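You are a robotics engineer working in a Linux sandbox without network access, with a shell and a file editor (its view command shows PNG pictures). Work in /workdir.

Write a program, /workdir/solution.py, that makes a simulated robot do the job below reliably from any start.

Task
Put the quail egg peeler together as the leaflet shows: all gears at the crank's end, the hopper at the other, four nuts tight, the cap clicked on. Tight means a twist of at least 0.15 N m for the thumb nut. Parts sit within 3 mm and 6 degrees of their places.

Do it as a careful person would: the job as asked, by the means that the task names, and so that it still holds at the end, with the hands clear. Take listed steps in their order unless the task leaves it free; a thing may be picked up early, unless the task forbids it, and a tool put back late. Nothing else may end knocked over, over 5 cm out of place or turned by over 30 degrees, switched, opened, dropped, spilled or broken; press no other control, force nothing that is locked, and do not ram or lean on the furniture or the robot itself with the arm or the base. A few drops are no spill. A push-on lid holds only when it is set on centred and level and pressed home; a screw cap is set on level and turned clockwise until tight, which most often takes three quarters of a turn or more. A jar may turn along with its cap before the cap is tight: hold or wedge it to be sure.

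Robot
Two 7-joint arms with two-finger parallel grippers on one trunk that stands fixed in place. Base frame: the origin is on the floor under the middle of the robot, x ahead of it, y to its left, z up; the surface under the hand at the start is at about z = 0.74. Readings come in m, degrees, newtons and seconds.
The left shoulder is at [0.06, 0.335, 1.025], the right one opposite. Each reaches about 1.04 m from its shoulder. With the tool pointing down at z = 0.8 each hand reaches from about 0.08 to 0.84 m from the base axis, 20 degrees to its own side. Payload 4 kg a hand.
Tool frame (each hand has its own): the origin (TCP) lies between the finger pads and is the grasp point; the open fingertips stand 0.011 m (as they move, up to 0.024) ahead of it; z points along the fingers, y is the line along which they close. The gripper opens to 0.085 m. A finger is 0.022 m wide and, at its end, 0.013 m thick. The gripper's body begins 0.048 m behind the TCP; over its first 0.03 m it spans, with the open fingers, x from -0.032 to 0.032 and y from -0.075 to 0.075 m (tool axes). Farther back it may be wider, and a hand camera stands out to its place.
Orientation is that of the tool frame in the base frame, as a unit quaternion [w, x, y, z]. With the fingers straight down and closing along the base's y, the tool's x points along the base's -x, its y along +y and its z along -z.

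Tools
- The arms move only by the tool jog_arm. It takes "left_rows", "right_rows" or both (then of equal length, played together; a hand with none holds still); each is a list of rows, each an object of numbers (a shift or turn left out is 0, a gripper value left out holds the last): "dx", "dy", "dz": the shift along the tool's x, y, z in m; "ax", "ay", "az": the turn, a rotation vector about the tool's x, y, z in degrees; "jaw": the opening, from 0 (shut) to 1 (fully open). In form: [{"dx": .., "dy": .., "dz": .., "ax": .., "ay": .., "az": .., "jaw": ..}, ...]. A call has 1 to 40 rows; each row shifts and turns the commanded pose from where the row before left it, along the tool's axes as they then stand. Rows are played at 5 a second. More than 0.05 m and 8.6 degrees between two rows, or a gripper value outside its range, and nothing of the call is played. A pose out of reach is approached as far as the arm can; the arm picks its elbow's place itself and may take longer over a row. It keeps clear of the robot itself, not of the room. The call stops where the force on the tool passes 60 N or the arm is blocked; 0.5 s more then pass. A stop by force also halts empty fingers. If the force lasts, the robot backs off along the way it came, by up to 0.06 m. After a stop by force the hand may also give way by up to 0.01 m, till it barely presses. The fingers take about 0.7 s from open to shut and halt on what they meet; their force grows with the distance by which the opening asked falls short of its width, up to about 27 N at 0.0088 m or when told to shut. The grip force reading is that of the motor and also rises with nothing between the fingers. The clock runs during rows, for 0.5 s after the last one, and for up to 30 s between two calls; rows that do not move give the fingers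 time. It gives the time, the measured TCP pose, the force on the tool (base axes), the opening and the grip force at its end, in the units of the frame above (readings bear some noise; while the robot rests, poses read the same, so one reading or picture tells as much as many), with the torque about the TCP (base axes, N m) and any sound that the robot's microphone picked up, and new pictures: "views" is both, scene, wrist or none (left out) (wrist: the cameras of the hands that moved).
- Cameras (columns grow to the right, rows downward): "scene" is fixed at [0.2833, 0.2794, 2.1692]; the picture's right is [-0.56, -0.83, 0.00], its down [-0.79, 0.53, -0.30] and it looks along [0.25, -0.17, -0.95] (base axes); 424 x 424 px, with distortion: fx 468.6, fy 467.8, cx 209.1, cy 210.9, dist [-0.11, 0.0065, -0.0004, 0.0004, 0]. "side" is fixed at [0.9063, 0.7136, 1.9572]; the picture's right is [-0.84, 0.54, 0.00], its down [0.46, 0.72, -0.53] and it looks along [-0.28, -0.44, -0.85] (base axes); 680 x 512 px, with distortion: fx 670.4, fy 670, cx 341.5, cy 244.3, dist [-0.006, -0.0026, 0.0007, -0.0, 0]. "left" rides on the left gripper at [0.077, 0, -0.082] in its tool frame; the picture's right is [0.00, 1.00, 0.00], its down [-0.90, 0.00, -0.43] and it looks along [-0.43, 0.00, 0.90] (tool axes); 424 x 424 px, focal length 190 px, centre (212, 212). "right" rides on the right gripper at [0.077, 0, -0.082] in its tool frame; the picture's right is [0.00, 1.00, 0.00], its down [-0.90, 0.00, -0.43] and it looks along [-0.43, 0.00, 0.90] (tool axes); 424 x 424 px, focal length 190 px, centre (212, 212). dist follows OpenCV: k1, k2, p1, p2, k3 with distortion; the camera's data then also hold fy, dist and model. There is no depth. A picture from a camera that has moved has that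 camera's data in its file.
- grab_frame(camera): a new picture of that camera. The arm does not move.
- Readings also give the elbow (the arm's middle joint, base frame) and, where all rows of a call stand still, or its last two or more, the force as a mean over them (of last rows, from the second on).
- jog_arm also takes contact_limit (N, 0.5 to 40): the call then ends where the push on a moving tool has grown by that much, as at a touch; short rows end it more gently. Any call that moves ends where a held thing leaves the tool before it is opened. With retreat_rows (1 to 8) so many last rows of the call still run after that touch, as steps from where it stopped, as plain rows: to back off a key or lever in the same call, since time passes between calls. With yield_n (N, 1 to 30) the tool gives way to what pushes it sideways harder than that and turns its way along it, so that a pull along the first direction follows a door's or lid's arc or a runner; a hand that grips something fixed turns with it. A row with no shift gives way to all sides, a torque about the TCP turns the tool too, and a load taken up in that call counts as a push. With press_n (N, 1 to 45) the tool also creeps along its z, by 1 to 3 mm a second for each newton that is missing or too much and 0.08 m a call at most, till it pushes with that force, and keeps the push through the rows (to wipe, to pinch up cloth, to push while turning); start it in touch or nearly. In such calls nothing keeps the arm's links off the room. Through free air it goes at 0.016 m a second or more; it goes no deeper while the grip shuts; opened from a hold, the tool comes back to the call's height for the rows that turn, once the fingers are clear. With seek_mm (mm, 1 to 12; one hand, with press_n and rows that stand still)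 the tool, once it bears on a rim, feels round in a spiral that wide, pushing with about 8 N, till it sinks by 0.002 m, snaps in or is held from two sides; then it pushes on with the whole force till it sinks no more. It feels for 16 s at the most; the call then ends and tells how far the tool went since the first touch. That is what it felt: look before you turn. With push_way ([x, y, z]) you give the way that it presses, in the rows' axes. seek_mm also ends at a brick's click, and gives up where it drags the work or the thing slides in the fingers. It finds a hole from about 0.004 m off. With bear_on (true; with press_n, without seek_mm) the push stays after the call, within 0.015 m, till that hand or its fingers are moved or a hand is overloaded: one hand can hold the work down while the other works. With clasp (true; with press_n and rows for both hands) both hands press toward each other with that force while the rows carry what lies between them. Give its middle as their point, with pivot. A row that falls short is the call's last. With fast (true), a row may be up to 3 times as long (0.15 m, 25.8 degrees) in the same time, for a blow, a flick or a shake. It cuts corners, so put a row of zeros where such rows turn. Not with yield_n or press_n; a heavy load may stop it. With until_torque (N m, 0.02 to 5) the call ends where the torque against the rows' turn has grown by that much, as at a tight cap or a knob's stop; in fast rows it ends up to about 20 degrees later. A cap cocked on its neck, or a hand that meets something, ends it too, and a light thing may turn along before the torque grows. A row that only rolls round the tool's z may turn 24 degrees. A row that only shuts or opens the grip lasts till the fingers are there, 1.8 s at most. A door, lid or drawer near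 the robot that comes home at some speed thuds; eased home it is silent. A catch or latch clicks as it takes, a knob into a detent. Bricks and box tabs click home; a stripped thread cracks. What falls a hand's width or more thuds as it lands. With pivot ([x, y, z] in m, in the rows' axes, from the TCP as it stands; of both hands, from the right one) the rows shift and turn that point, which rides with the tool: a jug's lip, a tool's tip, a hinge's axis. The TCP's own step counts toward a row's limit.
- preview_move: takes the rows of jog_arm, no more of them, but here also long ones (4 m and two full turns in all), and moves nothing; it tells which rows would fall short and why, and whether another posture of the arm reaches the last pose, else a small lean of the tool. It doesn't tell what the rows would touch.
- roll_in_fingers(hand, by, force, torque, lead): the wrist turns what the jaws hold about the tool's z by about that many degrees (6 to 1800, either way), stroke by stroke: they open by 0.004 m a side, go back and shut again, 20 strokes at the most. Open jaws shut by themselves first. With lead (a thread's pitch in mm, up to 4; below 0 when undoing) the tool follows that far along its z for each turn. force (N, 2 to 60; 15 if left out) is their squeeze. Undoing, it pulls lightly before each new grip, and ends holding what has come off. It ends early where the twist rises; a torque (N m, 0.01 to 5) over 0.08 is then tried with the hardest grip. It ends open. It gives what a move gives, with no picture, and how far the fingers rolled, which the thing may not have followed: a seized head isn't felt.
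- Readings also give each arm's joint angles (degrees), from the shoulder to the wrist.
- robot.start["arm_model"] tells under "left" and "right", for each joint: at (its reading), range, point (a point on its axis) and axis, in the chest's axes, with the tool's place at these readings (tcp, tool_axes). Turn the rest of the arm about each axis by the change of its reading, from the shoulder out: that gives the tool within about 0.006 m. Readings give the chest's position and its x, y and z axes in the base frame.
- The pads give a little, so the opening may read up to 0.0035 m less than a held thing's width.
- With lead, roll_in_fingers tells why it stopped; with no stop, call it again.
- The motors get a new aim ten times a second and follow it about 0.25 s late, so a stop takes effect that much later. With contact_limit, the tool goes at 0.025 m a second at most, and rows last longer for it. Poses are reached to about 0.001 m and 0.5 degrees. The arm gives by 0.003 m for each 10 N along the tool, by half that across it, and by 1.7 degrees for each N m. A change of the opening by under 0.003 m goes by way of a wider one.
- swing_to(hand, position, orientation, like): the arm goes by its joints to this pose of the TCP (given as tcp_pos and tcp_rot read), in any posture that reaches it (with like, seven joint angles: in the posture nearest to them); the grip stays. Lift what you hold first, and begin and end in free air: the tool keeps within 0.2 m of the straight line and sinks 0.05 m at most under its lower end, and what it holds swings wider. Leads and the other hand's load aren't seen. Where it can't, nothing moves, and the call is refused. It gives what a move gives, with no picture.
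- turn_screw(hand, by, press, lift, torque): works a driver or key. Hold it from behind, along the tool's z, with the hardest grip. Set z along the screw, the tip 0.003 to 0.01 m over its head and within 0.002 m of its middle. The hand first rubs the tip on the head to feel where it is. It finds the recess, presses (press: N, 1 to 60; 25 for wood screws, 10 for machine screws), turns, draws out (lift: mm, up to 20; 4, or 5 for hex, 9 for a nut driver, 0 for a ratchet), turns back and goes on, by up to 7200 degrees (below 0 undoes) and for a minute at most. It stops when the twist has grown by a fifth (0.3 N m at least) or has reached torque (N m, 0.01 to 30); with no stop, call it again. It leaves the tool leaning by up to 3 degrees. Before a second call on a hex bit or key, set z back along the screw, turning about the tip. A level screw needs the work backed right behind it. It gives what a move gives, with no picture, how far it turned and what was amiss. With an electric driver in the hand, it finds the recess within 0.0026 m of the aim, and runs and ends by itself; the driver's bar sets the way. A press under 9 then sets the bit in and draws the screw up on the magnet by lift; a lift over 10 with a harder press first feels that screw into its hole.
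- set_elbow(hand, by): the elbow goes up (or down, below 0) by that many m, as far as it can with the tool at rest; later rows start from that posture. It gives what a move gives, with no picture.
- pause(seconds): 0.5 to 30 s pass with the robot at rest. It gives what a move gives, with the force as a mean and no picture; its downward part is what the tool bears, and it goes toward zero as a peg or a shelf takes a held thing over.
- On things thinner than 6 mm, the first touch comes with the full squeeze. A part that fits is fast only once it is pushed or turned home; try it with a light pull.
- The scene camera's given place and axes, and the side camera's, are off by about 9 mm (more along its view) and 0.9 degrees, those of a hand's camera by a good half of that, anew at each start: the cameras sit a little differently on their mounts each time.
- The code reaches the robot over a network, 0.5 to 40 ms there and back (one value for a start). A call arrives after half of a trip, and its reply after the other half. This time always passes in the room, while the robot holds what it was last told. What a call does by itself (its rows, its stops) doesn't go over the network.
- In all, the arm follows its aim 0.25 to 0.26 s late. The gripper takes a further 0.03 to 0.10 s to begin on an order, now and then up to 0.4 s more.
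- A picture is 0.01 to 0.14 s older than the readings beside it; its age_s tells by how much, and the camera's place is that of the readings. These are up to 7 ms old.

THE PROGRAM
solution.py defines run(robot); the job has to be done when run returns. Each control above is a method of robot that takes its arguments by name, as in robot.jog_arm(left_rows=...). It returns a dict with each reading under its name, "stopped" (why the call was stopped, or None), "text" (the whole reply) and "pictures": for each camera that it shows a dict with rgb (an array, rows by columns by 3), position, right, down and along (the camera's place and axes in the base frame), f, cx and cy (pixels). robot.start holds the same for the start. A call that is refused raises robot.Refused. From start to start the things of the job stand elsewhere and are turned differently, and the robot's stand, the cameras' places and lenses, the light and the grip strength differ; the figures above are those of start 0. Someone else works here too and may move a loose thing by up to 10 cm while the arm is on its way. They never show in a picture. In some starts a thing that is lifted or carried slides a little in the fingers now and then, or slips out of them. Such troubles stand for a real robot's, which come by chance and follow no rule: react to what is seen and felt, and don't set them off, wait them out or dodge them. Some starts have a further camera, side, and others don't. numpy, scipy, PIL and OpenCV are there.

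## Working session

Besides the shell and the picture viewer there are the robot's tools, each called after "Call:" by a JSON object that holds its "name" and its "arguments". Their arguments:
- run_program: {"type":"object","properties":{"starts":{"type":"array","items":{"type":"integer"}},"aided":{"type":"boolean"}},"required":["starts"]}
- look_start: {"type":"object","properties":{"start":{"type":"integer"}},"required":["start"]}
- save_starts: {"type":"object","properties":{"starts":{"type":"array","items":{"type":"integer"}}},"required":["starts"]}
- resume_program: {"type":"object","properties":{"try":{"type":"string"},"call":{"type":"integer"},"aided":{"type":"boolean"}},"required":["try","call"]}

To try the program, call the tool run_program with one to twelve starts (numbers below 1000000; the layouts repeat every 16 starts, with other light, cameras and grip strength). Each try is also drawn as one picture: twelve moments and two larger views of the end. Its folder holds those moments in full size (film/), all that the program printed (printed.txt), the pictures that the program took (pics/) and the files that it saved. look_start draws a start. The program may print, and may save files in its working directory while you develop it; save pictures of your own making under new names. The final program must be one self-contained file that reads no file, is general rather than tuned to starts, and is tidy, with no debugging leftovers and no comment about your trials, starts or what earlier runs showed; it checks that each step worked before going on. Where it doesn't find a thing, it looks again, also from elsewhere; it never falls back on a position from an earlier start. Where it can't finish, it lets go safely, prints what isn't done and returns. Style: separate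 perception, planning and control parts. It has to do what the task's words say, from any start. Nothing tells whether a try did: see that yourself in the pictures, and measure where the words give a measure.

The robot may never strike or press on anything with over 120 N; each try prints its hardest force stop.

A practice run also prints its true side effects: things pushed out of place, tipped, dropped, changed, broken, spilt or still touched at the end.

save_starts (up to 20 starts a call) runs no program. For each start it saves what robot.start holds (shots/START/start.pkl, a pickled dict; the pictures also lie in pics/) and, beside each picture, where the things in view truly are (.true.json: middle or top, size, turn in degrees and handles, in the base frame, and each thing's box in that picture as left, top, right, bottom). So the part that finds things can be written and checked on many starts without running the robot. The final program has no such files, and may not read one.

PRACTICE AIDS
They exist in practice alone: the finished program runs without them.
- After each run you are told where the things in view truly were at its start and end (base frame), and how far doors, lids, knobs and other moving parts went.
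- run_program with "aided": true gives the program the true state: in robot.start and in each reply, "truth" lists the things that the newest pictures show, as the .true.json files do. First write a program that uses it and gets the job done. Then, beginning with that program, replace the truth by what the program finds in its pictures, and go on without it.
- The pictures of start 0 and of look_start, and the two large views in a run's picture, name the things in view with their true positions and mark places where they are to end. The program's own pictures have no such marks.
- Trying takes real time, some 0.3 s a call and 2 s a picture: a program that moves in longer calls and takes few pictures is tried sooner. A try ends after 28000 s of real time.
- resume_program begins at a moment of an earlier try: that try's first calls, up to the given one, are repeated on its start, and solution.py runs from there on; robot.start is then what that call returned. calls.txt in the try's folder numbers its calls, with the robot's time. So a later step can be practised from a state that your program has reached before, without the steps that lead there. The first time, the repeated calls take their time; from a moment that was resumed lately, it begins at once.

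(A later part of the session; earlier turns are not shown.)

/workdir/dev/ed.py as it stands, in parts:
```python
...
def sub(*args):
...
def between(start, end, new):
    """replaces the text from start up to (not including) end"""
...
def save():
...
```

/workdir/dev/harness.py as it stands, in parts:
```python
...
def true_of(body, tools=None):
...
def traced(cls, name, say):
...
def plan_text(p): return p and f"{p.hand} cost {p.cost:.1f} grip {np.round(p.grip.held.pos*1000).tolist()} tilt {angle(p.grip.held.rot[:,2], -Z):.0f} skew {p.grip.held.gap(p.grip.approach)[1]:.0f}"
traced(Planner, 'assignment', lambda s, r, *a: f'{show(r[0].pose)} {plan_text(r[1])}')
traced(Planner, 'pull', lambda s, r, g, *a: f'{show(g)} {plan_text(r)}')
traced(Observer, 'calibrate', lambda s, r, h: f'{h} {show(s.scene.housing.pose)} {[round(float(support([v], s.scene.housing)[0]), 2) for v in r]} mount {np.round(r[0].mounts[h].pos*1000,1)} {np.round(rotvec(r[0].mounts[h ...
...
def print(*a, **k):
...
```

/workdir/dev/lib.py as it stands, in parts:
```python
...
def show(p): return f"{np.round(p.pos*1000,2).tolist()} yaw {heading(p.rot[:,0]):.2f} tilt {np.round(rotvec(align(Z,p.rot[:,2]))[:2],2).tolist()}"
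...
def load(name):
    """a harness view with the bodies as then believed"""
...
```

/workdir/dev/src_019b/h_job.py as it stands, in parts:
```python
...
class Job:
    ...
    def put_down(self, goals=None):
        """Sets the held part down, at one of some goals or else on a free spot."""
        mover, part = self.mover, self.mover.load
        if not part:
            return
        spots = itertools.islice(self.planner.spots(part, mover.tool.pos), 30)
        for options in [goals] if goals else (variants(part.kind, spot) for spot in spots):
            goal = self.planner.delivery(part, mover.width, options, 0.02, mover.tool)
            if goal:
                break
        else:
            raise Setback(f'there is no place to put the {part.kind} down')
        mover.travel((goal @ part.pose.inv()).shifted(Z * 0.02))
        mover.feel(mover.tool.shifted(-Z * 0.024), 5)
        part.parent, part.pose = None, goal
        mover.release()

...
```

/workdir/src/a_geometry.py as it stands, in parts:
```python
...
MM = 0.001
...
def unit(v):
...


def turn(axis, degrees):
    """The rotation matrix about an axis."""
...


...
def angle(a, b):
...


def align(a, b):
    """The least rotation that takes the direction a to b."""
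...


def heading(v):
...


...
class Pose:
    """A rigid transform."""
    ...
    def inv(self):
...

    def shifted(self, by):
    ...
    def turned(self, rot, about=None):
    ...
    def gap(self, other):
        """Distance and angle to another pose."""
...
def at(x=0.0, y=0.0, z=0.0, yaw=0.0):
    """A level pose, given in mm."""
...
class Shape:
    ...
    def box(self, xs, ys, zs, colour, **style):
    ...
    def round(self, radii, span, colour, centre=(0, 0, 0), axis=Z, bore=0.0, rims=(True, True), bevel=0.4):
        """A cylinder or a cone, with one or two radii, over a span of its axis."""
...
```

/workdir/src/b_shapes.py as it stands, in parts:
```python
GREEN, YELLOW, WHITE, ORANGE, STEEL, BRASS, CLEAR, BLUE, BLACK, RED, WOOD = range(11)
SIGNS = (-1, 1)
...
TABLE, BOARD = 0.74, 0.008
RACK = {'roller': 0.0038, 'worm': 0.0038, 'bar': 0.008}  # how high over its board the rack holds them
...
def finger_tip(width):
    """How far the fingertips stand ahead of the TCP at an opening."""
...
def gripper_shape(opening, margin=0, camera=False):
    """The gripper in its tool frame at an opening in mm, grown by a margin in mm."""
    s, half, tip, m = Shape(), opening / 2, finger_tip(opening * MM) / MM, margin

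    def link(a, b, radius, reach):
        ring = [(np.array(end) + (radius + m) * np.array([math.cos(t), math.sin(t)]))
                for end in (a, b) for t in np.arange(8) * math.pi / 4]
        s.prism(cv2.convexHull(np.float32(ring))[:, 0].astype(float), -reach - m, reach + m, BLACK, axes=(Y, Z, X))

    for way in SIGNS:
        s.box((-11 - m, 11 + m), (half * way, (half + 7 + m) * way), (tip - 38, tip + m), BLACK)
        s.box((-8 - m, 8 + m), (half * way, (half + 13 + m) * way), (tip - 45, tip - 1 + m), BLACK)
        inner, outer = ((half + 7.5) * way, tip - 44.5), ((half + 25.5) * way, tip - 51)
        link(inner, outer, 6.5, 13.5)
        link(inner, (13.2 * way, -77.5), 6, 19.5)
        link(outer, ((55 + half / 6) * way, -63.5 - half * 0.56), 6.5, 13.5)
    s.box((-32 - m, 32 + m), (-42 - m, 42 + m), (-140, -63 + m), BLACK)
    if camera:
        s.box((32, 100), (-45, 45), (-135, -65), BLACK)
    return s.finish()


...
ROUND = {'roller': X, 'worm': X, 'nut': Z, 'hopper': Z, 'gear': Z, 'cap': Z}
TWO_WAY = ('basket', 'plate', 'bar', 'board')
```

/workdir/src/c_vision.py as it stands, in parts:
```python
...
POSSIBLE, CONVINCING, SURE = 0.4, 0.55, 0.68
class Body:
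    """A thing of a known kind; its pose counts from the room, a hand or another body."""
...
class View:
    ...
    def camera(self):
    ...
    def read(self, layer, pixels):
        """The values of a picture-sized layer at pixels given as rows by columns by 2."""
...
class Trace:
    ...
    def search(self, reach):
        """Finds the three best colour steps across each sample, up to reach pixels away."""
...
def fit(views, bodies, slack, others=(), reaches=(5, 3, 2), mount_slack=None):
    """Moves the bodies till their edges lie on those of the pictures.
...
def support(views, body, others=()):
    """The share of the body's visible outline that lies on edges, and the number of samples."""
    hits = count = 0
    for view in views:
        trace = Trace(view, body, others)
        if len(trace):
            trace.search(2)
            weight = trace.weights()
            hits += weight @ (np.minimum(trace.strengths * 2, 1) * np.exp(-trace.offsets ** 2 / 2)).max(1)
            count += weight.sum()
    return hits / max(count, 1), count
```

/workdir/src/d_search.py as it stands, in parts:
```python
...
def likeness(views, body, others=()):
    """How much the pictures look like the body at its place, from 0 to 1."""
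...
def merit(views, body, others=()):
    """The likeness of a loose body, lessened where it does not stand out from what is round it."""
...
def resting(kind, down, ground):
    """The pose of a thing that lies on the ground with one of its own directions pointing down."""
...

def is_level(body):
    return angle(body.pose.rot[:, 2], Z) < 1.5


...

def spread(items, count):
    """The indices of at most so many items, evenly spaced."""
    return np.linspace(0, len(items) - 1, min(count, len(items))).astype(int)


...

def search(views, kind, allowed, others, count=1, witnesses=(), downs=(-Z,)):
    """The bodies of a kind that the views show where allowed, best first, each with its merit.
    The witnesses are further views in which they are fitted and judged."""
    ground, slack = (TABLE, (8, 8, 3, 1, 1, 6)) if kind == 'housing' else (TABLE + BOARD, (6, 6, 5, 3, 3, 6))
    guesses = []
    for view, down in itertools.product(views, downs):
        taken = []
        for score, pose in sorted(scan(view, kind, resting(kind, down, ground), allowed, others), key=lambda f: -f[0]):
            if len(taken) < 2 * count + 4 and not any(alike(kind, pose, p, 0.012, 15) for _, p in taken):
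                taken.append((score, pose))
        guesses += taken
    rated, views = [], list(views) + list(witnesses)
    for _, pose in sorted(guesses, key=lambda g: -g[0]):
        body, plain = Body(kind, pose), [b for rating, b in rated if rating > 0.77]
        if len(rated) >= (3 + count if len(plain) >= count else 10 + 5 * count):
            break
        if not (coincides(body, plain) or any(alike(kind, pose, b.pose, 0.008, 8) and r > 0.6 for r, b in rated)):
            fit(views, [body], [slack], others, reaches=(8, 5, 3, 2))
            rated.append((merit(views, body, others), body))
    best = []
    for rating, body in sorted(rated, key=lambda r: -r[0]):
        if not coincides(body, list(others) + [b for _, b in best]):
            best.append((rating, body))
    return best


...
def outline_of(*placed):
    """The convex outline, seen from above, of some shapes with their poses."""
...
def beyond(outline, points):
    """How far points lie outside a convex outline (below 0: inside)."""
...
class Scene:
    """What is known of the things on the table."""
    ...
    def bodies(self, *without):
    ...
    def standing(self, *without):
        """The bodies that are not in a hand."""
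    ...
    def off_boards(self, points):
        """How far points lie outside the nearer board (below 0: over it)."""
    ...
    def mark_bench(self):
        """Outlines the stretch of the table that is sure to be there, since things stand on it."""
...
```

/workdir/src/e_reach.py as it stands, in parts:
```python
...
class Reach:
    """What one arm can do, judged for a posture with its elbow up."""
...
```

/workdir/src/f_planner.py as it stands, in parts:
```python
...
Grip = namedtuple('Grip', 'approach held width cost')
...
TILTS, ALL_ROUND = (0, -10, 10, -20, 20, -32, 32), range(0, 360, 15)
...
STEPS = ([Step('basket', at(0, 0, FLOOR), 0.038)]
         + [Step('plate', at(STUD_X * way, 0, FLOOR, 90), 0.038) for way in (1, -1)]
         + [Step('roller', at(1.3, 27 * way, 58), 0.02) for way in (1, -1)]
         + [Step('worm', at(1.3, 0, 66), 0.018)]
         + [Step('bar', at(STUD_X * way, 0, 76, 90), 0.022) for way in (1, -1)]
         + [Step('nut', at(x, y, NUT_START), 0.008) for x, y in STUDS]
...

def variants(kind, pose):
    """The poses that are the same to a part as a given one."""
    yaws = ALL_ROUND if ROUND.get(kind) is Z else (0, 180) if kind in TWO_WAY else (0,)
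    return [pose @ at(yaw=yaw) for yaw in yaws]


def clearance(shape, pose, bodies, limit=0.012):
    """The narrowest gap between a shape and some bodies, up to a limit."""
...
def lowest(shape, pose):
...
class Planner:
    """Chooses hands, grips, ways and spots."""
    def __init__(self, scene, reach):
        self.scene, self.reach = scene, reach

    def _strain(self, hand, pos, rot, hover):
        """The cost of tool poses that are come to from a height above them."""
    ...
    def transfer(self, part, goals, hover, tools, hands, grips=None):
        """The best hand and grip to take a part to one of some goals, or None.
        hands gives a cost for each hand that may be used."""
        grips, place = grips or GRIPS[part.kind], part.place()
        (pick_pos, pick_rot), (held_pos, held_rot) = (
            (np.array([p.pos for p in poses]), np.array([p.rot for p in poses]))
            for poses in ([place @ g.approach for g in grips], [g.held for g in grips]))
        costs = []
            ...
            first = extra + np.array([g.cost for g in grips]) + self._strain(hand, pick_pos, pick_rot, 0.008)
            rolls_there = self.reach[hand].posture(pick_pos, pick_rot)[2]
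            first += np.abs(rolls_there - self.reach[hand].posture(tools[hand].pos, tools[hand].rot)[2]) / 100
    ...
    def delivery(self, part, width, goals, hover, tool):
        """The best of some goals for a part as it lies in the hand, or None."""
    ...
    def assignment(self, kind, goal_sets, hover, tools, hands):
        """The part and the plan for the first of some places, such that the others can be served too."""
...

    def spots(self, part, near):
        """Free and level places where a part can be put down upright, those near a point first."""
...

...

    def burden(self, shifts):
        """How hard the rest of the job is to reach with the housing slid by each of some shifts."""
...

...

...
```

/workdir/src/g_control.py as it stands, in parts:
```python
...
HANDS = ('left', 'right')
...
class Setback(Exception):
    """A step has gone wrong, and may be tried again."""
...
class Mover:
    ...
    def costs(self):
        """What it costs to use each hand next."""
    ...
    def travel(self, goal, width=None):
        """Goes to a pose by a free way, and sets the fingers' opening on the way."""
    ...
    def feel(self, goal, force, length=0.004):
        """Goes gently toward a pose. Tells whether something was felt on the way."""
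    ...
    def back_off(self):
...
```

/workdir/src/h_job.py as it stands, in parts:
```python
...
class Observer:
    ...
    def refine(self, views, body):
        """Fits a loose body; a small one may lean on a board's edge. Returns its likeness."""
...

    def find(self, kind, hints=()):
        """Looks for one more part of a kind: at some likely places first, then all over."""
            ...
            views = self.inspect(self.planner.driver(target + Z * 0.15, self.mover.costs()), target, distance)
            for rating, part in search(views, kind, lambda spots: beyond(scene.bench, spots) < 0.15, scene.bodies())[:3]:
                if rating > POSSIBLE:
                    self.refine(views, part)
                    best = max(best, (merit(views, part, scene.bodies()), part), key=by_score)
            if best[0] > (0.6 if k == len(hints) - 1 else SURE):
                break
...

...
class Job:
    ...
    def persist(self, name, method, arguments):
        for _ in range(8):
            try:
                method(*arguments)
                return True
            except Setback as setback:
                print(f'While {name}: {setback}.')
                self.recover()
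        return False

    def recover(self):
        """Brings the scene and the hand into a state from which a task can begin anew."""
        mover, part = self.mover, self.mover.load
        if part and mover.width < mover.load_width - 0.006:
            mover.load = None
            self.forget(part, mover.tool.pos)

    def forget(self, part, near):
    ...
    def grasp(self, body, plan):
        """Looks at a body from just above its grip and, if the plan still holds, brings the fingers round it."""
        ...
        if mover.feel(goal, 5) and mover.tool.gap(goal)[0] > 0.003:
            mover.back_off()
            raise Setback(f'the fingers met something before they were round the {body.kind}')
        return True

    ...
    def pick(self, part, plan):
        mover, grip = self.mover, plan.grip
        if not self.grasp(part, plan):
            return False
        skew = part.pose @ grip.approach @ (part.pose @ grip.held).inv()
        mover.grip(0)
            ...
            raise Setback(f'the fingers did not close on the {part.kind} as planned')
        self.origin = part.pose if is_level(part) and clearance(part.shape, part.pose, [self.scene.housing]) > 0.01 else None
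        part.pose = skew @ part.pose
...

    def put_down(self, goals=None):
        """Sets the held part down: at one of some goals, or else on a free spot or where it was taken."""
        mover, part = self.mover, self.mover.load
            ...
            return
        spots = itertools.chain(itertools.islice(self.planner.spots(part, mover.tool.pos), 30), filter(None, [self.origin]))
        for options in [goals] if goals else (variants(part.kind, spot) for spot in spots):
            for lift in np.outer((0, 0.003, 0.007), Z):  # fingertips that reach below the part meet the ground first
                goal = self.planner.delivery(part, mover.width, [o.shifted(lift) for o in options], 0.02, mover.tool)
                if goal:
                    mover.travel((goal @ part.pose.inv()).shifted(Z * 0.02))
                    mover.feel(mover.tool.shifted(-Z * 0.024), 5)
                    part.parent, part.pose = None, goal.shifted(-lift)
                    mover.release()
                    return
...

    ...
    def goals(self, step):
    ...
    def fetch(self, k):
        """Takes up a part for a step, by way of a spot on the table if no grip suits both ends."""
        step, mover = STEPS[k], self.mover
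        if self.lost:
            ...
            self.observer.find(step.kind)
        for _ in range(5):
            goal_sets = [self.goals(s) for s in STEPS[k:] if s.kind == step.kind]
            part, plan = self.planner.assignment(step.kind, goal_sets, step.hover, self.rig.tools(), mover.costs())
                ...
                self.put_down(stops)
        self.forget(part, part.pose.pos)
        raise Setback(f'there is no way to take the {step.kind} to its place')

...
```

```bash
cd /workdir && cat > /tmp/e.py <<'E'
exec(open('dev/ed.py').read())
sub("TWO_WAY = ('basket', 'plate', 'bar', 'board')\n", '''TWO_WAY = ('basket', 'plate', 'bar', 'board')
# The parts that topple, with their own directions that may then point down; each is a step from those before it.
RESTS = {kind: [turn(Y, -tilt) @ -Z for tilt in tilts] for kind, tilts in (
    ('nut', (0, 36.5, 90, 180)), ('cap', (0, 90, 141.5, 180)), ('hopper', (0, 72.3, 180)), ('gear', (0, 54.7)))}
RESTS.update(crank=[-Z, Y, -Y], plate=[-Z, X, Y])
''')
sub('''        s.box((32, 100), (-45, 45), (-135, -65), BLACK)
''', '''        s.box((32, 100), (-45, 45), (-135, -65), BLACK)
        s.box((-48, 48), (-48, 48), (-300, -140), BLACK)
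''')
between('''def is_level(body):''', '''def spread(''', '''def tilt_of(body):
    return angle(body.pose.rot[:, 2], Z)


def is_level(body):
    return tilt_of(body) < 1.5


def nearest_rest(body):
    """The rank of the rest that is nearest to how a body lies, and its own direction that then points down."""
    down = -body.pose.rot[2]
    yaws = (heading(down),) if ROUND.get(body.kind) is Z else (0, 180) if body.kind in TWO_WAY else (0,)
    rests = [(rank, turn(Z, yaw) @ rest) for rank, rest in enumerate(RESTS.get(body.kind, [-Z])) for yaw in yaws]
    return min(rests, key=lambda rest: angle(rest[1], down))


def level(views, body, scene):
    """Sets a body to rest, and on its ground if that is near, unless the pictures speak against it."""
    if ROUND.get(body.kind) is X:
        axis = body.pose.rot[:, 0]
        across = unit(np.cross(Z, axis))
        body.pose = Pose(body.pose.pos, np.c_[axis, across, np.cross(axis, across)])
    others, free, middle = scene.bodies(), body.pose, body.pose(body.shape.middle)
    rating, down = likeness(views, body, others), free.rot @ nearest_rest(body)[1]

    def drop_to(height):
        return TABLE + height - body.pose(body.shape.points)[:, 2].min()

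    if angle(down, -Z) < (25 if body.kind == 'bar' else 12):
        edge = scene.off_boards(middle)
        astride = abs(edge) < 0.6 * body.shape.radius and np.ptp(np.sign(scene.off_boards(free(body.shape.points))))
        body.pose = free.turned(align(down, -Z), middle)
        drops = [drop_to(h) for h in [BOARD + RACK.get(body.kind, 0), BOARD] * int(edge < 0.01) + [0] * int(edge > -0.01)]
        drop = drops[0] if edge < -0.01 and drops[0] > -0.006 else min(drops, key=abs)
        grounded = -0.006 < drop < 0.012
        body.pose = body.pose.shifted(Z * drop * grounded)
        fit(views, [body], [(3, 3, 0.01 if grounded else 2, 0.001, 0.001, 3)], others)
        if likeness(views, body, others) > rating - (0.03 if astride else 0.12):
            return
        body.pose = free
    drop, sight = min(drop_to(0), drop_to(BOARD), key=abs), middle - views[-1].camera.pos
    body.pose = free.shifted(sight * drop / sight[2])
    if abs(drop) > 0.004 or likeness(views, body, others) < rating - 0.04:
        body.pose = free


''')
sub("count=1, witnesses=(), downs=(-Z,)):", "count=1, witnesses=(), down=-Z):")
sub("for view, down in itertools.product(views, downs):", "for view in views:")
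sub('''            for rating, part in search(views, kind, lambda spots: beyond(scene.bench, spots) < 0.15, scene.bodies())[:3]:
                if rating > POSSIBLE:
                    self.refine(views, part)
                    best = max(best, (merit(views, part, scene.bodies()), part), key=by_score)
''', '''            best = max(best, self.pick_out(views, kind), key=by_score)
''')
sub('''    def find(self, kind, hints=()):''', '''    def pick_out(self, views, kind):
        """The likeliest further part of a kind in some views, upright or toppled, with its merit."""
        scene, best = self.scene, (0.0, None)
        for down in RESTS.get(kind, [-Z]):
            for rating, part in search(views, kind, lambda spots: beyond(scene.bench, spots) < 0.2, scene.bodies(), down=down)[:2]:
                if rating > POSSIBLE:
                    self.refine(views, part)
                    best = max(best, (merit(views, part, scene.bodies()), part), key=by_score)
        return best

    def find(self, kind, hints=()):''')
sub('''def variants(kind, pose):''', '''def grips_round(point, closing, width, depths=(1, 3.5, 6)):
    """Grips from all sides that close along one line through a point, with the fingertips some depths past it."""
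    grips, start = [], unit(np.cross(closing, X + Y + Z))
    for way, pitch, depth, aside in itertools.product(SIGNS, range(0, 360, 8), depths, (0, -4, 4)):
        along = turn(closing, pitch) @ start
        rot = np.c_[np.cross(closing * way, along), closing * way, along]
        held = Pose(np.array(point) * MM, rot) @ at(x=aside, z=depth - finger_tip(width * MM) / MM)
        grips.append(Grip(held, held, width * MM, max(depths) - depth + abs(aside) / 4))
    return grips


# The grips by which a toppled part is turned about the line along which they close.
RIGHTING_GRIPS = {
    'nut': grips_round((0, 0, 9), Y, 23.2), 'cap': grips_round((0, 0, 8), Y, 18),
    'hopper': grips_round((0, 0, 41.5), Y, 58) + grips_round((0, 0, 7), Y, 34.2),
    'gear': grips_round((0, 0, 40), Y, 20), 'crank': grips_round((52, 0, 26), X, 17.6),
    'plate': grips_round((0, 0, 33), Z, 66, (-2, 1)) + [g for way in SIGNS for g in grips_round((30 * way, 0, 40), Y, 12, (10,))],
}


def variants(kind, pose):''')
sub('''        self.scene, self.reach = scene, reach
''', '''        self.scene, self.reach = scene, reach
        self.failed = []  # the hands and tool poses of grips that have come to nothing
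''')
sub('''            rolls_there = self.reach''', '''            for tool in (tool for other, tool in self.failed if other == hand):
                same = (pick_rot * tool.rot).sum((1, 2)) > 2.9
                first += (np.linalg.norm(pick_pos - tool.pos, axis=1) < 0.02) * (1 + 3 * same)
            rolls_there = self.reach''')
between('''    def spots(self, part, near):''', '''    def burden(self''', '''    def spots(self, part, near, down=-Z):
        """For each free and level place, those near a point first, the poses in which a part can be put down there."""
        scene, shape, rest = self.scene, part.shape, resting(part.kind, down, TABLE)
        rest = rest.shifted(-rest(shape.middle) * [1, 1, 0])
        others = [b for b in scene.standing(part) if b.kind != 'board']
        outlines = [(b, outline_of((b.shape, b.pose))) for b in scene.boards]

        def placed(pose):
            points = pose(shape.cloud)
            gaps = [(b, beyond(outline, points)) for b, outline in outlines]
            on_board = any(b is not scene.rack and gap.max() < -0.008 for b, gap in gaps)
            if beyond(scene.bench, points).max() < -0.008 and (on_board or all(gap.min() > 0.022 for _, gap in gaps)):
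                pose = pose.shifted(Z * BOARD * on_board)
                if clearance(shape, pose, others, 0.035) >= 0.035:
                    return pose
            return None

        grid = np.mgrid[0.3:0.8:0.03, -0.45:0.55:0.03].reshape(2, -1).T
        for spot in grid[np.argsort(np.linalg.norm(grid - near[:2], axis=1))]:
            if any(placed(Pose((*spot, 0), turn(Z, yaw)) @ rest) for yaw in (0, 90)):
                yield list(filter(None, (placed(Pose((*spot, 0), turn(Z, yaw)) @ rest) for yaw in ALL_ROUND)))

    def relay(self, part, goals, hover, tools, hands):
        """A plan to put a part down where it can then be taken to one of some goals, or None."""
        for stops in itertools.islice(self.spots(part, (part.pose.pos + goals[0].pos) / 2), 0, 40, 2):
            plan = self.transfer(part, stops, 0.02, tools, hands)
            if plan and self.transfer(Body(part.kind, plan.goal), goals, hover, tools, dict.fromkeys(self.reach, 0)):
                return plan
        return None

    def righting(self, part, tools, hands):
        """A plan to bring a toppled part to a rest that is nearer to upright, or None."""
        rank, down = nearest_rest(part)
        if ROUND.get(part.kind) is Z:
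            part.pose = part.pose @ at(yaw=heading(down))
        elif part.kind in TWO_WAY and down.sum() < 0:
            part.pose = part.pose @ at(yaw=180)

        def clear(grip, pose):
            tool, ground = pose @ grip.held, lowest(part.shape, pose)
            return tool.rot[2, 2] < -0.4 and lowest(gripper_shape(round(grip.width / MM), camera=True), tool) > ground + 0.0012

        for rest in RESTS[part.kind][:max(rank, 1)]:
            if part.kind == 'nut' and 0 < angle(rest, -Z) < 80:
                continue
            grips = [g for g in RIGHTING_GRIPS[part.kind] if clear(g, part.pose) and clear(g, resting(part.kind, rest, 0))]
            spots = itertools.islice(self.spots(part, part.pose.pos, rest), 0, 60 * bool(grips), 5)
            plans = list(filter(None, (self.transfer(part, stops, 0.02, tools, hands, grips) for stops in spots)))
            if plans:
                return min(plans, key=by_score)
        return None

''')
sub('''            if part.kind == 'nut' and 0 < angle(rest, -Z) < 80:
                continue
''', '')
sub("('nut', (0, 36.5, 90, 180))", "('nut', (0, 90, 36.5, 180))")
sub('''        spots = itertools.chain(itertools.islice(self.planner.spots(part, mover.tool.pos), 30), filter(None, [self.origin]))
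        for options in [goals] if goals else (variants(part.kind, spot) for spot in spots):
''', '''        spots = itertools.islice(self.planner.spots(part, mover.tool.pos), 30)
        for options in itertools.chain([[goal]] if goal else [], spots, [[self.origin]] if self.origin else []):
''')
sub('''    def put_down(self, goals=None):
        """Sets the held part down: at one of some goals, or else on a free spot or where it was taken."""''', '''    def put_down(self, goal=None):
        """Sets the held part down: at a goal, or else upright on a free spot or where it was taken."""''')
sub('''                goal = self.planner.delivery(part, mover.width, [o.shifted(lift) for o in options], 0.02, mover.tool)
                if goal:
                    mover.travel((goal @ part.pose.inv()).shifted(Z * 0.02))
                    mover.feel(mover.tool.shifted(-Z * 0.024), 5)
                    part.parent, part.pose = None, goal.shifted(-lift)
''', '''                pose = self.planner.delivery(part, mover.width, [o.shifted(lift) for o in options], 0.02, mover.tool)
                if pose:
                    mover.travel((pose @ part.pose.inv()).shifted(Z * 0.02))
                    mover.feel(mover.tool.shifted(-Z * 0.024), 3, length=0.002)
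                    part.parent, part.pose = None, pose.shifted(-lift)
''')
sub("self.origin = part.pose if is_level(part) and clearance(part.shape, part.pose, [self.scene.housing]) > 0.01 else None",
    "self.origin = part.pose if clearance(part.shape, part.pose, [self.scene.housing]) > 0.01 else None")
sub('''        mover, grip = self.mover, plan.grip
        if not self.grasp(part, plan):
            return False
''', '''        """Takes up a part. Tells whether it was where the plan has it."""
        mover, grip = self.mover, plan.grip
        try:
            if not self.grasp(part, plan):
                return False
        except Setback:
            self.planner.failed.append((plan.hand, part.pose @ grip.approach))
            raise
''')
sub('''            mover.back_off()
            raise Setback(f'the fingers did not close''', '''            mover.back_off()
            self.forget(part, part.pose.pos)
            raise Setback(f'the fingers did not close''')
between('''        for _ in range(5):
            goal_sets''', '''        self.forget(part, part.pose.pos)
        raise Setback(f'there is no way''', '''        for _ in range(8):
            goal_sets = [self.goals(s) for s in STEPS[k:] if s.kind == step.kind]
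            tools, hands = self.rig.tools(), mover.costs()
            part, plan = planner.assignment(step.kind, goal_sets, step.hover, tools, hands)
            detour = None
            if part.kind in RESTS and tilt_of(part) > (45 if plan else 10):
                detour = planner.righting(part, tools, hands)
            if not plan and not detour:
                detour = planner.relay(part, goal_sets[0], step.hover, tools, hands)
            if not plan and not detour:
                break
            if self.pick(part, detour or plan):
                if not detour:
                    return
                self.put_down(detour.goal)
''')
sub('''        """Takes up a part for a step, by way of a spot on the table if no grip suits both ends."""
        step, mover = STEPS[k], self.mover''', '''        """Takes up a part for a step; by way of the table if it has toppled or if no grip suits both ends."""
        step, mover, planner = STEPS[k], self.mover, self.planner''')
sub("traced(Planner, 'pull',", "traced(Planner, 'righting', lambda s, r, p, *a: f'{show(p.pose)} {plan_text(r)} -> ' + (f'{show(r.goal)} world tilts {angle((p.pose @ r.grip.held).rot[:,2], -Z):.0f} {angle((r.goal @ r.grip.held).rot[:,2], -Z):.0f}' if r else ''))\ntraced(Planner, 'relay', lambda s, r, p, *a: f'{plan_text(r)} -> {r and show(r.goal)}')\ntraced(Observer, 'pick_out', lambda s, r, *a: f'{r[0]:.2f} {r[1] and show(r[1].pose)} {r[1] and true_of(r[1])}')\ntraced(Planner, 'pull',")
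save()
E
python /tmp/e.py; cat > dev/t25.py <<'E'
# offline test of the righting planner
exec(open('/workdir/dev/lib.py').read())
S=pickle.load(open('/workdir/shots/4/start.pkl','rb'))
chest=Pose(S['chest position'],np.transpose(S['chest axes'])); reach={h:Reach(S['arm_model'][h],chest) for h in HANDS}
v,B=load(sys.argv[1]); sc=Scene(); sc.housing=B[0]; sc.boards=B[1:3]; sc.parts=[b for b in B[3:] if not b.held]; sc.rack=B[1]; sc.mark_bench(); pl=Planner(sc,reach)
rng=np.random.default_rng(int(sys.argv[2]))
for kind in RESTS:
  for down in RESTS[kind][1:]:
    part=Body(kind,Pose()); poses=next(itertools.islice(pl.spots(part,np.array([rng.uniform(.4,.7),rng.uniform(-.2,.3)]),down),0,1)); part.pose=poses[rng.integers(len(poses))]; sc.parts.append(part); txt=''; t0=time.time()
    while tilt_of(part)>5:
        r=pl.righting(part,v.tools,dict.fromkeys(HANDS,0))
        if not r: txt+=' FAIL'; break
        txt+=f" [{r.hand[0]} cost {r.cost:.0f} gc {r.grip.cost:.1f} w {r.grip.width*1000:.0f} tilts {angle((part.pose@r.grip.held).rot[:,2],-Z):.0f} {angle((r.goal@r.grip.held).rot[:,2],-Z):.0f} -> {np.round(r.goal.pos[:2]*1000).tolist()} {angle(r.goal.rot[:,2],Z):.0f}]"; part.pose=r.goal
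    sc.parts.remove(part); print(kind,round(angle(down,-Z)),txt,f'{time.time()-t0:.0f}s',flush=True)
E
ls shots/4 | head -3; OMP_NUM_THREADS=1 python dev/t25.py 020_start52/v024 0
```

```text
saved
pics
start.pkl
nut 90  FAIL 4s
nut 36  [l cost 5 gc 2.5 w 23 tilts 23 13 -> [750.0, 150.0] 0] 4s
nut 180  FAIL 0s
cap 90  FAIL 0s
cap 142  [l cost 10 gc 3.5 w 18 tilts 16 35 -> [546.0, 414.0] 90] FAIL 6s
cap 180  [l cost 6 gc 2.5 w 18 tilts 15 24 -> [775.0, 123.0] 142] [l cost 21 gc 6.0 w 18 tilts 8 59 -> [748.0, 38.0] 90] FAIL 14s
hopper 72  [l cost 7 gc 0.0 w 58 tilts 19 53 -> [720.0, 120.0] 0] 3s
hopper 180  [r cost 14 gc 0.0 w 34 tilts 47 61 -> [600.0, 398.0] 72] [l cost 5 gc 0.0 w 58 tilts 35 37 -> [750.0, 60.0] 0] 7s
gear 55  FAIL 3s
crank 90  FAIL 3s
crank 90  [l cost 12 gc 1.0 w 18 tilts 43 47 -> [545.0, 420.0] 0] 4s
plate 90  FAIL 3s
plate 90  [r cost 14 gc 3.0 w 66 tilts 35 55 -> [537.0, 390.0] 90] [l cost 9 gc 0.0 w 12 tilts 29 61 -> [750.0, 60.0] 0] 8s
```

```bash
cd /workdir; wc -l src/*; cat dev/mk.sh; cat dev/t25.py
```

```text
   263 src/a_geometry.py
   167 src/b_shapes.py
   225 src/c_vision.py
   324 src/d_search.py
    66 src/e_reach.py
   311 src/f_planner.py
   215 src/g_control.py
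   511 src/h_job.py
  2082 total
#!/bin/bash
# usage: mk.sh [final | python lines appended to the harness]
cd /workdir
if [ "$1" = final ]; then cat src/[a-z]_*.py > solution.py; else (cat src/[a-z]_*.py dev/harness.py; echo "$1") > solution.py; fi
cd /tmp && python -c "exec(open('/workdir/solution.py').read())" && echo ok
# offline test of the righting planner
exec(open('/workdir/dev/lib.py').read())
S=pickle.load(open('/workdir/shots/4/start.pkl','rb'))
chest=Pose(S['chest position'],np.transpose(S['chest axes'])); reach={h:Reach(S['arm_model'][h],chest) for h in HANDS}
v,B=load(sys.argv[1]); sc=Scene(); sc.housing=B[0]; sc.boards=B[1:3]; sc.parts=[b for b in B[3:] if not b.held]; sc.rack=B[1]; sc.mark_bench(); pl=Planner(sc,reach)
rng=np.random.default_rng(int(sys.argv[2]))
for kind in RESTS:
  for down in RESTS[kind][1:]:
    part=Body(kind,Pose()); poses=next(itertools.islice(pl.spots(part,np.array([rng.uniform(.4,.7),rng.uniform(-.2,.3)]),down),0,1)); part.pose=poses[rng.integers(len(poses))]; sc.parts.append(part); txt=''; t0=time.time()
    while tilt_of(part)>5:
        r=pl.righting(part,v.tools,dict.fromkeys(HANDS,0))
        if not r: txt+=' FAIL'; break
        txt+=f" [{r.hand[0]} cost {r.cost:.0f} gc {r.grip.cost:.1f} w {r.grip.width*1000:.0f} tilts {angle((part.pose@r.grip.held).rot[:,2],-Z):.0f} {angle((r.goal@r.grip.held).rot[:,2],-Z):.0f} -> {np.round(r.goal.pos[:2]*1000).tolist()} {angle(r.goal.rot[:,2],Z):.0f}]"; part.pose=r.goal
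    sc.parts.remove(part); print(kind,round(angle(down,-Z)),txt,f'{time.time()-t0:.0f}s',flush=True)
```

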